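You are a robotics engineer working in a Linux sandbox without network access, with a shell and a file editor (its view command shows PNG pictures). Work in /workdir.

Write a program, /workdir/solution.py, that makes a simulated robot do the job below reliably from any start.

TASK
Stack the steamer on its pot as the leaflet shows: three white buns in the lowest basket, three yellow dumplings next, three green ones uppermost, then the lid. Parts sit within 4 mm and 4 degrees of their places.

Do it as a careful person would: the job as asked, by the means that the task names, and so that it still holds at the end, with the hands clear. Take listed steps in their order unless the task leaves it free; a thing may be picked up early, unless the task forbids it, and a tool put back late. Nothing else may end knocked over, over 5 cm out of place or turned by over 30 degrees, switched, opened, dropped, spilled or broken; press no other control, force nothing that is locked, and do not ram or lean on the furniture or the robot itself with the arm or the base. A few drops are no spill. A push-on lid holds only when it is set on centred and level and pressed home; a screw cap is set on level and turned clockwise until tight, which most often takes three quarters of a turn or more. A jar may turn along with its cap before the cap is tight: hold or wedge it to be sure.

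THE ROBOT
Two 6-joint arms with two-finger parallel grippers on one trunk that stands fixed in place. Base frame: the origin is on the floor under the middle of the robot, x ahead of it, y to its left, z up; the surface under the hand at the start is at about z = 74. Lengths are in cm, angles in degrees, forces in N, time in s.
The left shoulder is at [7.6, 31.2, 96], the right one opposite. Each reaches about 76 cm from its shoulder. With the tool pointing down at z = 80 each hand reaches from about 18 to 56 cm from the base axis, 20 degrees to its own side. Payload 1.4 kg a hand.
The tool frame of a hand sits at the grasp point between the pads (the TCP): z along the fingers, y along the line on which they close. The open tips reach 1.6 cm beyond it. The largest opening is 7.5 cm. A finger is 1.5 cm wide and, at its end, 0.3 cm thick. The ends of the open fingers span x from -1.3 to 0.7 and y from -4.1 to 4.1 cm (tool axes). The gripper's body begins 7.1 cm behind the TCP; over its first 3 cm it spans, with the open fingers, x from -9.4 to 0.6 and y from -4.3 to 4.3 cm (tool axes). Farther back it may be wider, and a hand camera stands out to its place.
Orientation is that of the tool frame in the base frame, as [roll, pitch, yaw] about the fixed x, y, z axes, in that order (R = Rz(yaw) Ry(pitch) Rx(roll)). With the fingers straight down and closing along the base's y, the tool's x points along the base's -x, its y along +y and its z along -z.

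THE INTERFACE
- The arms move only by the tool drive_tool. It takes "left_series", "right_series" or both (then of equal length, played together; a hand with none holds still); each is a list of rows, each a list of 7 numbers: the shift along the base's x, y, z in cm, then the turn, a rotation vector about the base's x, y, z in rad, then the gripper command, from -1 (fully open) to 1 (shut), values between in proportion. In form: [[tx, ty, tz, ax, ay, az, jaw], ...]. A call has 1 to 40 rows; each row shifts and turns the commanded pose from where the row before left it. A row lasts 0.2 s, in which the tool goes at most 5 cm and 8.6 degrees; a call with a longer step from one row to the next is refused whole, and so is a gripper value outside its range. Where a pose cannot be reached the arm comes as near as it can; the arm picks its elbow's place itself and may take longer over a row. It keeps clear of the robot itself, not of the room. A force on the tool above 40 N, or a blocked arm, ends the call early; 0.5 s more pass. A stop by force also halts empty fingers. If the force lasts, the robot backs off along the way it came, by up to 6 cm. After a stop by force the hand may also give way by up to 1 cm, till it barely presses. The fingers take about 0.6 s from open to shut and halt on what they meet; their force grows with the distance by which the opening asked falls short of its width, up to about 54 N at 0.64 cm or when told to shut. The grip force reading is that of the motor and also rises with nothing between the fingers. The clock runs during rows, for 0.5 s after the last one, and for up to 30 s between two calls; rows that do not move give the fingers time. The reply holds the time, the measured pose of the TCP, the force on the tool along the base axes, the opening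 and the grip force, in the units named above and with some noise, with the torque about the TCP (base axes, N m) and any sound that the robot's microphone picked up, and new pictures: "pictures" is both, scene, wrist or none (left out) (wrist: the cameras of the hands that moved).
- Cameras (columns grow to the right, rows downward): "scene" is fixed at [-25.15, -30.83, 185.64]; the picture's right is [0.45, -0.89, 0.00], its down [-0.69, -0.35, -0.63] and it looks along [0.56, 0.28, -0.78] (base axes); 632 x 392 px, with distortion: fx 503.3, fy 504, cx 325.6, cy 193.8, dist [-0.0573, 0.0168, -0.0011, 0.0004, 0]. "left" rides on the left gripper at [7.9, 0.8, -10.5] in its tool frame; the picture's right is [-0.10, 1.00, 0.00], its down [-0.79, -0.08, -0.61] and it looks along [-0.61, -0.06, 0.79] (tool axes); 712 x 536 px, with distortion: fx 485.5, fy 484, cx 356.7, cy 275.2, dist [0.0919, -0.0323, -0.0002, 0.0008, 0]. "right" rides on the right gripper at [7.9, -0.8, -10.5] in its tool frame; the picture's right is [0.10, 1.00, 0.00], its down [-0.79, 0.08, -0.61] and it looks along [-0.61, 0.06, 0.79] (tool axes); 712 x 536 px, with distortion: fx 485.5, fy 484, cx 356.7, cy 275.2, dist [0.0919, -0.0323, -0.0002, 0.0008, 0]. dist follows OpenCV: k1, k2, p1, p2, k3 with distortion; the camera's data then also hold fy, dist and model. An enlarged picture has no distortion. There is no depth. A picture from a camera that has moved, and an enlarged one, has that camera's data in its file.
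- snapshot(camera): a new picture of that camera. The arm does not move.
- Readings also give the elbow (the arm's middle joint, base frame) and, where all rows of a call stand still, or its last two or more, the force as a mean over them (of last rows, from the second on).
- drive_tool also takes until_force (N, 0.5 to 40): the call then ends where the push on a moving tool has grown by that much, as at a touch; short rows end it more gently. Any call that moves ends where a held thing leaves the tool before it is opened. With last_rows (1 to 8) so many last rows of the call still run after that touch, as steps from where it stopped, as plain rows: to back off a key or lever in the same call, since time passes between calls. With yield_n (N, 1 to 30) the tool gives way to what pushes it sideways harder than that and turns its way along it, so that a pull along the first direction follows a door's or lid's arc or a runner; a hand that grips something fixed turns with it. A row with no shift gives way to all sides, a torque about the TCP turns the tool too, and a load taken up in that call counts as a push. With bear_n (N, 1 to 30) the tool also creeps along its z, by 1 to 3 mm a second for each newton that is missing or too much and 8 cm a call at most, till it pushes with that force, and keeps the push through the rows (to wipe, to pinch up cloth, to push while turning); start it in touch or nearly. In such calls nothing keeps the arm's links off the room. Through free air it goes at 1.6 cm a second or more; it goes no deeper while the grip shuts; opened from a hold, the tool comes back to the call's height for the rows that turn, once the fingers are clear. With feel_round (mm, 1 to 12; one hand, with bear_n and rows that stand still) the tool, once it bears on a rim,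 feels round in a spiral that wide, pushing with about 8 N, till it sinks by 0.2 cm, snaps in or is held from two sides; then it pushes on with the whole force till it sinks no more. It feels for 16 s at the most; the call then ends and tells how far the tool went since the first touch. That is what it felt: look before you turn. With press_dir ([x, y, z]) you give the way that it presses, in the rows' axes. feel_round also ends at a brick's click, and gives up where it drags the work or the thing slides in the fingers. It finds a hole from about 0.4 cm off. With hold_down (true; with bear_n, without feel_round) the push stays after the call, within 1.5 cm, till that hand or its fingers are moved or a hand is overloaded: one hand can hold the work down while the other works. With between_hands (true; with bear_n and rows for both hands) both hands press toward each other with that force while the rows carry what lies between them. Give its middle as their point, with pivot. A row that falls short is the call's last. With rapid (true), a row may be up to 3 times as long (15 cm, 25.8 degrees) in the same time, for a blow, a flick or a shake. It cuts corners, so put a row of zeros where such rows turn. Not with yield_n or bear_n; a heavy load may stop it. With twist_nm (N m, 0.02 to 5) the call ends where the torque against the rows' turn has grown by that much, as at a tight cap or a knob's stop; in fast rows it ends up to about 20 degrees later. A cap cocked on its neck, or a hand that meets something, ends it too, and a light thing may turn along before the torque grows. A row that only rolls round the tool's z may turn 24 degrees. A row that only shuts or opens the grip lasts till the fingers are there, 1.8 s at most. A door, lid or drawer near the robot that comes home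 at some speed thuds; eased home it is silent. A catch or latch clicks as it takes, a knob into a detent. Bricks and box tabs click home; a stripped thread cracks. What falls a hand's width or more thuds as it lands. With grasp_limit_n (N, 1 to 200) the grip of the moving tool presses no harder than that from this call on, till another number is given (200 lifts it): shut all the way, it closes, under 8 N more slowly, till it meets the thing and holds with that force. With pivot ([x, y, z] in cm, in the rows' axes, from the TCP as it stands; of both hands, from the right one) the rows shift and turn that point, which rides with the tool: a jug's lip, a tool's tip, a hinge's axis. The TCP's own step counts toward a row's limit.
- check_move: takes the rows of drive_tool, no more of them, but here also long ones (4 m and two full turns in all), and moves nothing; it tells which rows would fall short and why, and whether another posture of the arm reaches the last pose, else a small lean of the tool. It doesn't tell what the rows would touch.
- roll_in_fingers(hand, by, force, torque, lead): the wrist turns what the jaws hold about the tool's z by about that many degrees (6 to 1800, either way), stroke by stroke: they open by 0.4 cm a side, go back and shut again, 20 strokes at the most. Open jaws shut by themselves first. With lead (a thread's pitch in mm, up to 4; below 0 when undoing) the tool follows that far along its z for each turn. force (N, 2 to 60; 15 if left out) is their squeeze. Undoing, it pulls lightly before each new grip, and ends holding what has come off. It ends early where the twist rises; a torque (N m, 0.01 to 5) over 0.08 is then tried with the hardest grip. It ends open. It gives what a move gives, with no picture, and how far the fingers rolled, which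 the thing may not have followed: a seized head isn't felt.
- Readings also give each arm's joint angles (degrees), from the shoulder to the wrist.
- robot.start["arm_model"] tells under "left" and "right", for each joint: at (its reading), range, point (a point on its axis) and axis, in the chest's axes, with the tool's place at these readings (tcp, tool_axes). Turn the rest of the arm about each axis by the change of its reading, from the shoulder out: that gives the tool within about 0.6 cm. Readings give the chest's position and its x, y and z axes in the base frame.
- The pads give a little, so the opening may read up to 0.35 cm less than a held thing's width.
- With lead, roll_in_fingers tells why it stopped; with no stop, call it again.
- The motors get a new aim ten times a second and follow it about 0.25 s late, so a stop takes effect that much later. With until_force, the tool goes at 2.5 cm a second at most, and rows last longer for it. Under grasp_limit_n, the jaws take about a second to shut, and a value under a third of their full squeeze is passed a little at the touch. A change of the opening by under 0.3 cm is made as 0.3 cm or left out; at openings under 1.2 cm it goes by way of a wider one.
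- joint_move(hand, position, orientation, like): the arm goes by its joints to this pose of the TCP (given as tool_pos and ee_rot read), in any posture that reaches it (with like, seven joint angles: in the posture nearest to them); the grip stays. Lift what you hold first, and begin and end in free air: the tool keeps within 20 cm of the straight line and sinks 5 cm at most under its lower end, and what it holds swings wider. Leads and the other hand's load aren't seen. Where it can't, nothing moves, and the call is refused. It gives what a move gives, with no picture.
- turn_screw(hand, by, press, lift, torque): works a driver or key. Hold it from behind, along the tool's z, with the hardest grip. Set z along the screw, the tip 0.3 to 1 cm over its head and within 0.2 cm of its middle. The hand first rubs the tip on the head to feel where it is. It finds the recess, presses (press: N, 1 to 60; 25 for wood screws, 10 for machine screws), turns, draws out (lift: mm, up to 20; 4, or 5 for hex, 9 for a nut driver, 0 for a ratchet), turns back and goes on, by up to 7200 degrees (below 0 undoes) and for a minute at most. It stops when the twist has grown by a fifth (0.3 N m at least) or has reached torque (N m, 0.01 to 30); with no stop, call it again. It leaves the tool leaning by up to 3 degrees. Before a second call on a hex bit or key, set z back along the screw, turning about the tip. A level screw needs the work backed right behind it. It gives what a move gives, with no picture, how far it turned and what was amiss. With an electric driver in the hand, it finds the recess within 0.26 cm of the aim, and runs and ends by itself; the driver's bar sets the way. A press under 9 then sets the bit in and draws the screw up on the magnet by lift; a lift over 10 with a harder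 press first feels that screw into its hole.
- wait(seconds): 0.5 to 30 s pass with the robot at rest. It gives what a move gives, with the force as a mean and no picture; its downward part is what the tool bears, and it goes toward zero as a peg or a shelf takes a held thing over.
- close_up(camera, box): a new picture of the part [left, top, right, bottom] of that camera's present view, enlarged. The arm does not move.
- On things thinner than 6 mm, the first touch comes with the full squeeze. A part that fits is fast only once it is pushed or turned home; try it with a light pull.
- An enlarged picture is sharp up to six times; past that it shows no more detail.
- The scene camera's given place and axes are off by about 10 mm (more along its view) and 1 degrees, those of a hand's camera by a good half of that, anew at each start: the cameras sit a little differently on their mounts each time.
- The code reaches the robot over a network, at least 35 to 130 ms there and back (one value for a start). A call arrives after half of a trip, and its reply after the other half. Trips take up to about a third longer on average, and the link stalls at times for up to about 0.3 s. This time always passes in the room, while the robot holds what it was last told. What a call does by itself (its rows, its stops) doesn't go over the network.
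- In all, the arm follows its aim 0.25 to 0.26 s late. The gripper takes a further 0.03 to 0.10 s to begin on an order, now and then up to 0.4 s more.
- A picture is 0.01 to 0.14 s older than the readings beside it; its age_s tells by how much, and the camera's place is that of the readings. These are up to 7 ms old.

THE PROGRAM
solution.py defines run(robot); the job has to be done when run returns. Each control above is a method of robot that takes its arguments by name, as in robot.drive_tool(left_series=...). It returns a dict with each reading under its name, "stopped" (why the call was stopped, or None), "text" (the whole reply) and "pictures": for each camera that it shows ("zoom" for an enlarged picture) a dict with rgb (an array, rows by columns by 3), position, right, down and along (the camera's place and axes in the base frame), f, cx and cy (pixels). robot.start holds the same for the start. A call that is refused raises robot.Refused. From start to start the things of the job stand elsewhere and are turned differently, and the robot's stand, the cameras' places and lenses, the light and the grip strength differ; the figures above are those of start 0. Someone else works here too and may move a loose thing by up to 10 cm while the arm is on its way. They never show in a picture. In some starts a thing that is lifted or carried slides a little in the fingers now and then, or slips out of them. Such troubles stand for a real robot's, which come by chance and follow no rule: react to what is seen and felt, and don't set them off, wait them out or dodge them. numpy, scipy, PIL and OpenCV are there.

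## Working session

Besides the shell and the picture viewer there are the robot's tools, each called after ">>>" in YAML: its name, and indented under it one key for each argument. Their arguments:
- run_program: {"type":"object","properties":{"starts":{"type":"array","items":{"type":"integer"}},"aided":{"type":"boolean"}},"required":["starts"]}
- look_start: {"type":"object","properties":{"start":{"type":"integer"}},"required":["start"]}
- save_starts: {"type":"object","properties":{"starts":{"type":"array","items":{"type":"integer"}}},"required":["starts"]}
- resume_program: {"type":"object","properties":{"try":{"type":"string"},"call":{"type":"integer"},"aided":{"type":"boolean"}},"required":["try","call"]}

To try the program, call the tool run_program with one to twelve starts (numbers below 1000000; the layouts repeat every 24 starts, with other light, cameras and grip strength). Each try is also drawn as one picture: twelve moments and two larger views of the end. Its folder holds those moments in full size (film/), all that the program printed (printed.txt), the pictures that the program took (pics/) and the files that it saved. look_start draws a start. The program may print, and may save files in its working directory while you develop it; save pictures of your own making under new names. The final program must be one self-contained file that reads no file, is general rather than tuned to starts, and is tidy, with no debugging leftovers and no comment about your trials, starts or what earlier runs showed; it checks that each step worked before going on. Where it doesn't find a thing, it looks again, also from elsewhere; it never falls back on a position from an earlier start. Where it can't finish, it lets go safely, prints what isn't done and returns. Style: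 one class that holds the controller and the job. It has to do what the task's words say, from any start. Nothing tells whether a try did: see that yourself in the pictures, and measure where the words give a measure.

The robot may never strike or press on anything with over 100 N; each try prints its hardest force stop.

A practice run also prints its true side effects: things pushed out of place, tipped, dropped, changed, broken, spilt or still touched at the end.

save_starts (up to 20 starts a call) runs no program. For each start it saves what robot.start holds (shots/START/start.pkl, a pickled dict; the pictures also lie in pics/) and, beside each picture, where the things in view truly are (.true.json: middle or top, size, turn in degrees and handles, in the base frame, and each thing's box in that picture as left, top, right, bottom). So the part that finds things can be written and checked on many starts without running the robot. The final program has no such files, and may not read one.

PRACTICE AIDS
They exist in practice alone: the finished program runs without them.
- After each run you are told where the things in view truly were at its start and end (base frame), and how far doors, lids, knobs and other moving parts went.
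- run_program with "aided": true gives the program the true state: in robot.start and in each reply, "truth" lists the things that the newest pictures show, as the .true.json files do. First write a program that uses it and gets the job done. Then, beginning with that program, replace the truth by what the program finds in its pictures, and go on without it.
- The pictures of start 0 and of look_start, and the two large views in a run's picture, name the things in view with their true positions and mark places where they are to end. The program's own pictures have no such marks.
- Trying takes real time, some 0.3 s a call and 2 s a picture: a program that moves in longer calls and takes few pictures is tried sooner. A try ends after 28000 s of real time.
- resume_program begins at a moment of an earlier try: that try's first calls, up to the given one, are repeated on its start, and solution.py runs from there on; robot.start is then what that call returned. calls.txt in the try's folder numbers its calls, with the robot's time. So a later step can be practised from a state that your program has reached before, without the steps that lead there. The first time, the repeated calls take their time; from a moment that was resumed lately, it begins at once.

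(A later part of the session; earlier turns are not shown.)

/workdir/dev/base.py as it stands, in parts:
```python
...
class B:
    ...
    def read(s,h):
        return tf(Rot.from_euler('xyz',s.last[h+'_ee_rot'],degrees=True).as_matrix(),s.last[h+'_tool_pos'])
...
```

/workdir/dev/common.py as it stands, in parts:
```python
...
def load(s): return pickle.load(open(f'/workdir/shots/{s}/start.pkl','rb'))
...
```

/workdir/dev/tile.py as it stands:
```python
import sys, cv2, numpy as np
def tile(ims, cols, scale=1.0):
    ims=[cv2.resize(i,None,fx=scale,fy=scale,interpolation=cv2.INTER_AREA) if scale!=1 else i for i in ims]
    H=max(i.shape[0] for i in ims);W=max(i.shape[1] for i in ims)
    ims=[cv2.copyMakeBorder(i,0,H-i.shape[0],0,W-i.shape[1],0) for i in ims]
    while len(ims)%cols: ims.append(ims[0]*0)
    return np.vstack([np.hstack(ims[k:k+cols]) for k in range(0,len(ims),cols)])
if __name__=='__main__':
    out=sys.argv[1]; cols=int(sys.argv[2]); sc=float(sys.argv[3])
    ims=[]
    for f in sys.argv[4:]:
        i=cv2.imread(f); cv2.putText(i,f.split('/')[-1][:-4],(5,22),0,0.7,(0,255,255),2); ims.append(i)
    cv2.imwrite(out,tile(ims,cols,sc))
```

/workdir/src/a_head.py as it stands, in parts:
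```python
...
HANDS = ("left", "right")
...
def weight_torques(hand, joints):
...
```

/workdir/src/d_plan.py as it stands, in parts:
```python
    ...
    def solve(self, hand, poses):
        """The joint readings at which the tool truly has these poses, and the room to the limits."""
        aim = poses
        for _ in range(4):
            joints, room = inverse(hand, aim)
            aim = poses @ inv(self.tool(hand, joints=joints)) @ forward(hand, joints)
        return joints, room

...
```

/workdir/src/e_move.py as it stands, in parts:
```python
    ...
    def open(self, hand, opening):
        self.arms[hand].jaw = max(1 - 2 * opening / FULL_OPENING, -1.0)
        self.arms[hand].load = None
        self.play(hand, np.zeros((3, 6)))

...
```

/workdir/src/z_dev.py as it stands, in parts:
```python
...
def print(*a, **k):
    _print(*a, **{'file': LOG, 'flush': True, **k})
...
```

```bash
cd /workdir/dev; cat > t11.py <<'EOF'
exec(open('off.py').read())
for run in sys.argv[1:]:
  M=pickle.load(open(run+'/moves.pkl','rb'))
  for h in HANDS:
    for j in range(6):
        X=[];Y=[];B=[]
        for m in M:
            if m['hand']!=h or m['load'] in('basket','lid'): continue
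            prev=m['q0'] if len(m['path'])==1 else m['path'][-2]
            d=(m['q']-prev)[j]; tau=weight_torques(h,m['q'])[j]
            if abs(d)>.25 and d*(m['path'][-1]-prev)[j]>0:
                w=np.sign(d); X.append([w,w*abs(tau),tau,1]); Y.append((m['aim']-m['q'])[j]); B.append(abs(d))
        X=np.array(X);Y=np.array(Y);B=np.array(B)
        if len(Y)<8: continue
        c=np.linalg.solve(X.T@X+np.diag([0,.01,.01,1]),X.T@Y); r=(Y-X@c)*X[:,0]
        print(run[-10:],h,j+1,len(Y),'a,b,d,e',c.round(3),'tau %.2f..%.2f'%(X[:,2].min(),X[:,2].max()),'rms %.2f'%r.std(),'by size',[round(float(r[(B>lo)&(B<=hi)].mean()),2) if ((B>lo)&(B<=hi)).any() else None for lo,hi in((0,1),(1,3),(3,10),(10,200))])
EOF
python t11.py ../runs/010_start0 ../runs/011_start0
```

```text
010_start0 left 1 26 a,b,d,e [0.29 0.   0.   0.07] tau 0.00..0.00 rms 0.17 by size [-0.03, -0.01, 0.19, 0.03]
010_start0 left 2 38 a,b,d,e [ 0.73  0.07 -0.03  0.05] tau 4.68..14.09 rms 0.67 by size [-0.57, 0.23, 0.03, -0.07]
010_start0 left 3 28 a,b,d,e [ 0.9  -0.    0.11 -0.45] tau 5.11..6.40 rms 0.43 by size [0.61, 0.11, -0.12, 0.06]
010_start0 left 4 47 a,b,d,e [ 0.71  0.32 -0.32  0.09] tau 0.14..1.34 rms 0.32 by size [0.05, -0.13, 0.08, -0.07]
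010_start0 left 5 26 a,b,d,e [ 0.46  2.03 -0.73 -0.12] tau -0.29..0.37 rms 0.36 by size [-0.09, 0.04, 0.22, 0.09]
010_start0 left 6 16 a,b,d,e [ 0.64  0.   -0.    0.29] tau -0.00..0.00 rms 0.52 by size [-0.26, 0.22, 0.33, 0.21]
010_start0 right 1 8 a,b,d,e [ 0.33  0.    0.   -0.06] tau 0.00..0.00 rms 0.15 by size [None, None, 0.03, -0.01]
010_start0 right 2 10 a,b,d,e [ 1.4  -0.1   0.07 -0.29] tau 3.72..11.08 rms 1.16 by size [-2.01, 0.84, None, 0.46]
010_start0 right 3 10 a,b,d,e [ 4.61 -0.71 -0.1   0.14] tau 5.14..5.74 rms 0.84 by size [-1.57, None, 0.55, 0.37]
010_start0 right 4 8 a,b,d,e [0.54 0.62 0.24 0.01] tau 0.04..0.78 rms 0.10 by size [0.02, -0.05, 0.0, None]
010_start0 right 5 8 a,b,d,e [ 0.5  -2.86 -6.15 -0.03] tau -0.07..0.15 rms 0.23 by size [-0.35, None, 0.18, 0.06]
010_start0 right 6 9 a,b,d,e [ 0.62 -0.   -0.   -0.19] tau -0.00..0.00 rms 0.54 by size [-1.4, -0.14, None, 0.22]
011_start0 left 1 50 a,b,d,e [ 0.23  0.    0.   -0.13] tau 0.00..0.00 rms 0.24 by size [-0.01, None, 0.24, 0.02]
011_start0 left 2 76 a,b,d,e [-1.39  0.39 -0.19  0.46] tau 4.68..11.35 rms 1.22 by size [0.49, 0.33, -0.23, 0.02]
011_start0 left 3 55 a,b,d,e [ 0.62  0.06 -0.14  0.46] tau 4.04..5.94 rms 0.62 by size [-0.02, -0.03, 0.1, 0.15]
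011_start0 left 4 75 a,b,d,e [ 0.75  0.38 -0.22  0.49] tau 0.07..0.99 rms 0.96 by size [-0.24, -0.24, 0.12, -0.04]
011_start0 left 5 37 a,b,d,e [ 0.52  1.28 -0.74 -0.15] tau -0.13..0.31 rms 0.48 by size [-0.04, 0.06, 0.19, -0.1]
011_start0 left 6 31 a,b,d,e [ 0.57  0.    0.   -0.12] tau -0.00..0.00 rms 0.52 by size [-0.07, None, 0.18, 0.26]
011_start0 right 1 43 a,b,d,e [0.43 0.   0.   0.06] tau 0.00..0.00 rms 0.15 by size [-0.05, 0.09, 0.05, -0.06]
011_start0 right 2 41 a,b,d,e [-0.1   0.16 -0.01 -0.17] tau 3.72..11.76 rms 0.20 by size [-0.03, -0.08, 0.11, -0.03]
011_start0 right 3 36 a,b,d,e [ 0.99 -0.01 -0.04  0.16] tau 4.16..5.75 rms 0.33 by size [None, 0.4, -0.15, 0.08]
011_start0 right 4 40 a,b,d,e [0.59 0.38 0.04 0.17] tau -0.08..0.78 rms 0.34 by size [-0.17, 0.02, 0.06, -0.25]
011_start0 right 5 15 a,b,d,e [ 0.43  1.98 -1.76 -0.09] tau -0.07..0.14 rms 0.33 by size [-0.09, None, 0.15, 0.13]
011_start0 right 6 32 a,b,d,e [0.76 0.   0.   0.15] tau -0.00..0.00 rms 0.18 by size [-0.29, 0.07, 0.01, 0.12]
```

```bash
cd /workdir/dev; cat > t11.py <<'EOF'
exec(open('off.py').read())
def robust(X,Y,reg):
    w=np.ones(len(Y))
    for _ in range(10):
        c=np.linalg.solve(X.T@(X*w[:,None])+np.diag(reg),X.T@(w*Y)); r=Y-X@c; w=1/(1+(r/.25)**2)
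    return c,r
M=sum([pickle.load(open(run+'/moves.pkl','rb')) for run in sys.argv[1:]],[])
for h in HANDS:
    for j in range(6):
        X=[];Y=[];B=[]
        for m in M:
            if m['hand']!=h or m['load'] in('basket','lid') or len(m['path'])>1: continue
            prev=m['q0']
            d=(m['q']-prev)[j]; tau=weight_torques(h,m['q'])[j]
            if abs(d)>.25 and d*(m['path'][-1]-prev)[j]>0:
                w=np.sign(d); X.append([w,w*abs(tau),tau,1]); Y.append((m['aim']-m['q'])[j]); B.append(abs(d))
        X=np.array(X);Y=np.array(Y);B=np.array(B)
        if len(Y)<8: continue
        c,r=robust(X,Y,[0.01,.01,.01,3]); r*=X[:,0]
        print(h,j+1,len(Y),'a,b,d,e',c.round(3),'tau %.2f..%.2f'%(X[:,2].min(),X[:,2].max()),'mad %.2f'%(1.48*np.median(abs(r))),'by size',[round(float(np.median(r[(B>lo)&(B<=hi)])),2) if ((B>lo)&(B<=hi)).any() else None for lo,hi in((0,1),(1,3),(3,10),(10,200))])
EOF
python t11.py ../runs/010_start0 ../runs/011_start0
```

```text
left 1 75 a,b,d,e [ 0.24  0.    0.   -0.07] tau 0.00..0.00 mad 0.29 by size [-0.04, -0.1, 0.23, 0.1]
left 2 103 a,b,d,e [ 0.27  0.14 -0.05 -0.06] tau 4.68..14.09 mad 0.21 by size [0.05, 0.01, 0.01, -0.22]
left 3 72 a,b,d,e [ 0.47  0.09 -0.01  0.01] tau 4.04..6.39 mad 0.37 by size [2.03, 0.01, -0.16, 0.24]
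left 4 110 a,b,d,e [ 0.68  0.3  -0.29  0.18] tau 0.07..1.34 mad 0.35 by size [-0.07, -0.06, 0.09, -0.14]
left 5 58 a,b,d,e [ 0.6   1.24 -0.68 -0.05] tau -0.29..0.37 mad 0.16 by size [-0.03, 0.03, 0.05, -0.04]
left 6 42 a,b,d,e [0.75 0.   0.   0.09] tau -0.00..0.00 mad 0.20 by size [-0.03, -0.09, 0.14, 0.06]
right 1 51 a,b,d,e [0.43 0.   0.   0.03] tau 0.00..0.00 mad 0.14 by size [-0.04, 0.07, 0.04, -0.02]
right 2 49 a,b,d,e [ 0.1   0.14 -0.03 -0.02] tau 3.72..11.76 mad 0.17 by size [-0.04, -0.02, 0.03, -0.0]
right 3 44 a,b,d,e [ 0.54  0.09 -0.03  0.03] tau 4.16..5.75 mad 0.27 by size [None, 0.33, -0.14, 0.05]
right 4 47 a,b,d,e [ 0.61  0.38 -0.04  0.09] tau -0.08..0.78 mad 0.23 by size [0.11, -0.04, 0.02, -0.28]
right 5 21 a,b,d,e [ 0.55  1.55 -1.49 -0.01] tau -0.07..0.14 mad 0.23 by size [-0.21, None, 0.15, -0.01]
right 6 40 a,b,d,e [0.79 0.   0.   0.11] tau -0.00..0.00 mad 0.13 by size [-0.37, -0.02, -0.02, 0.08]
```

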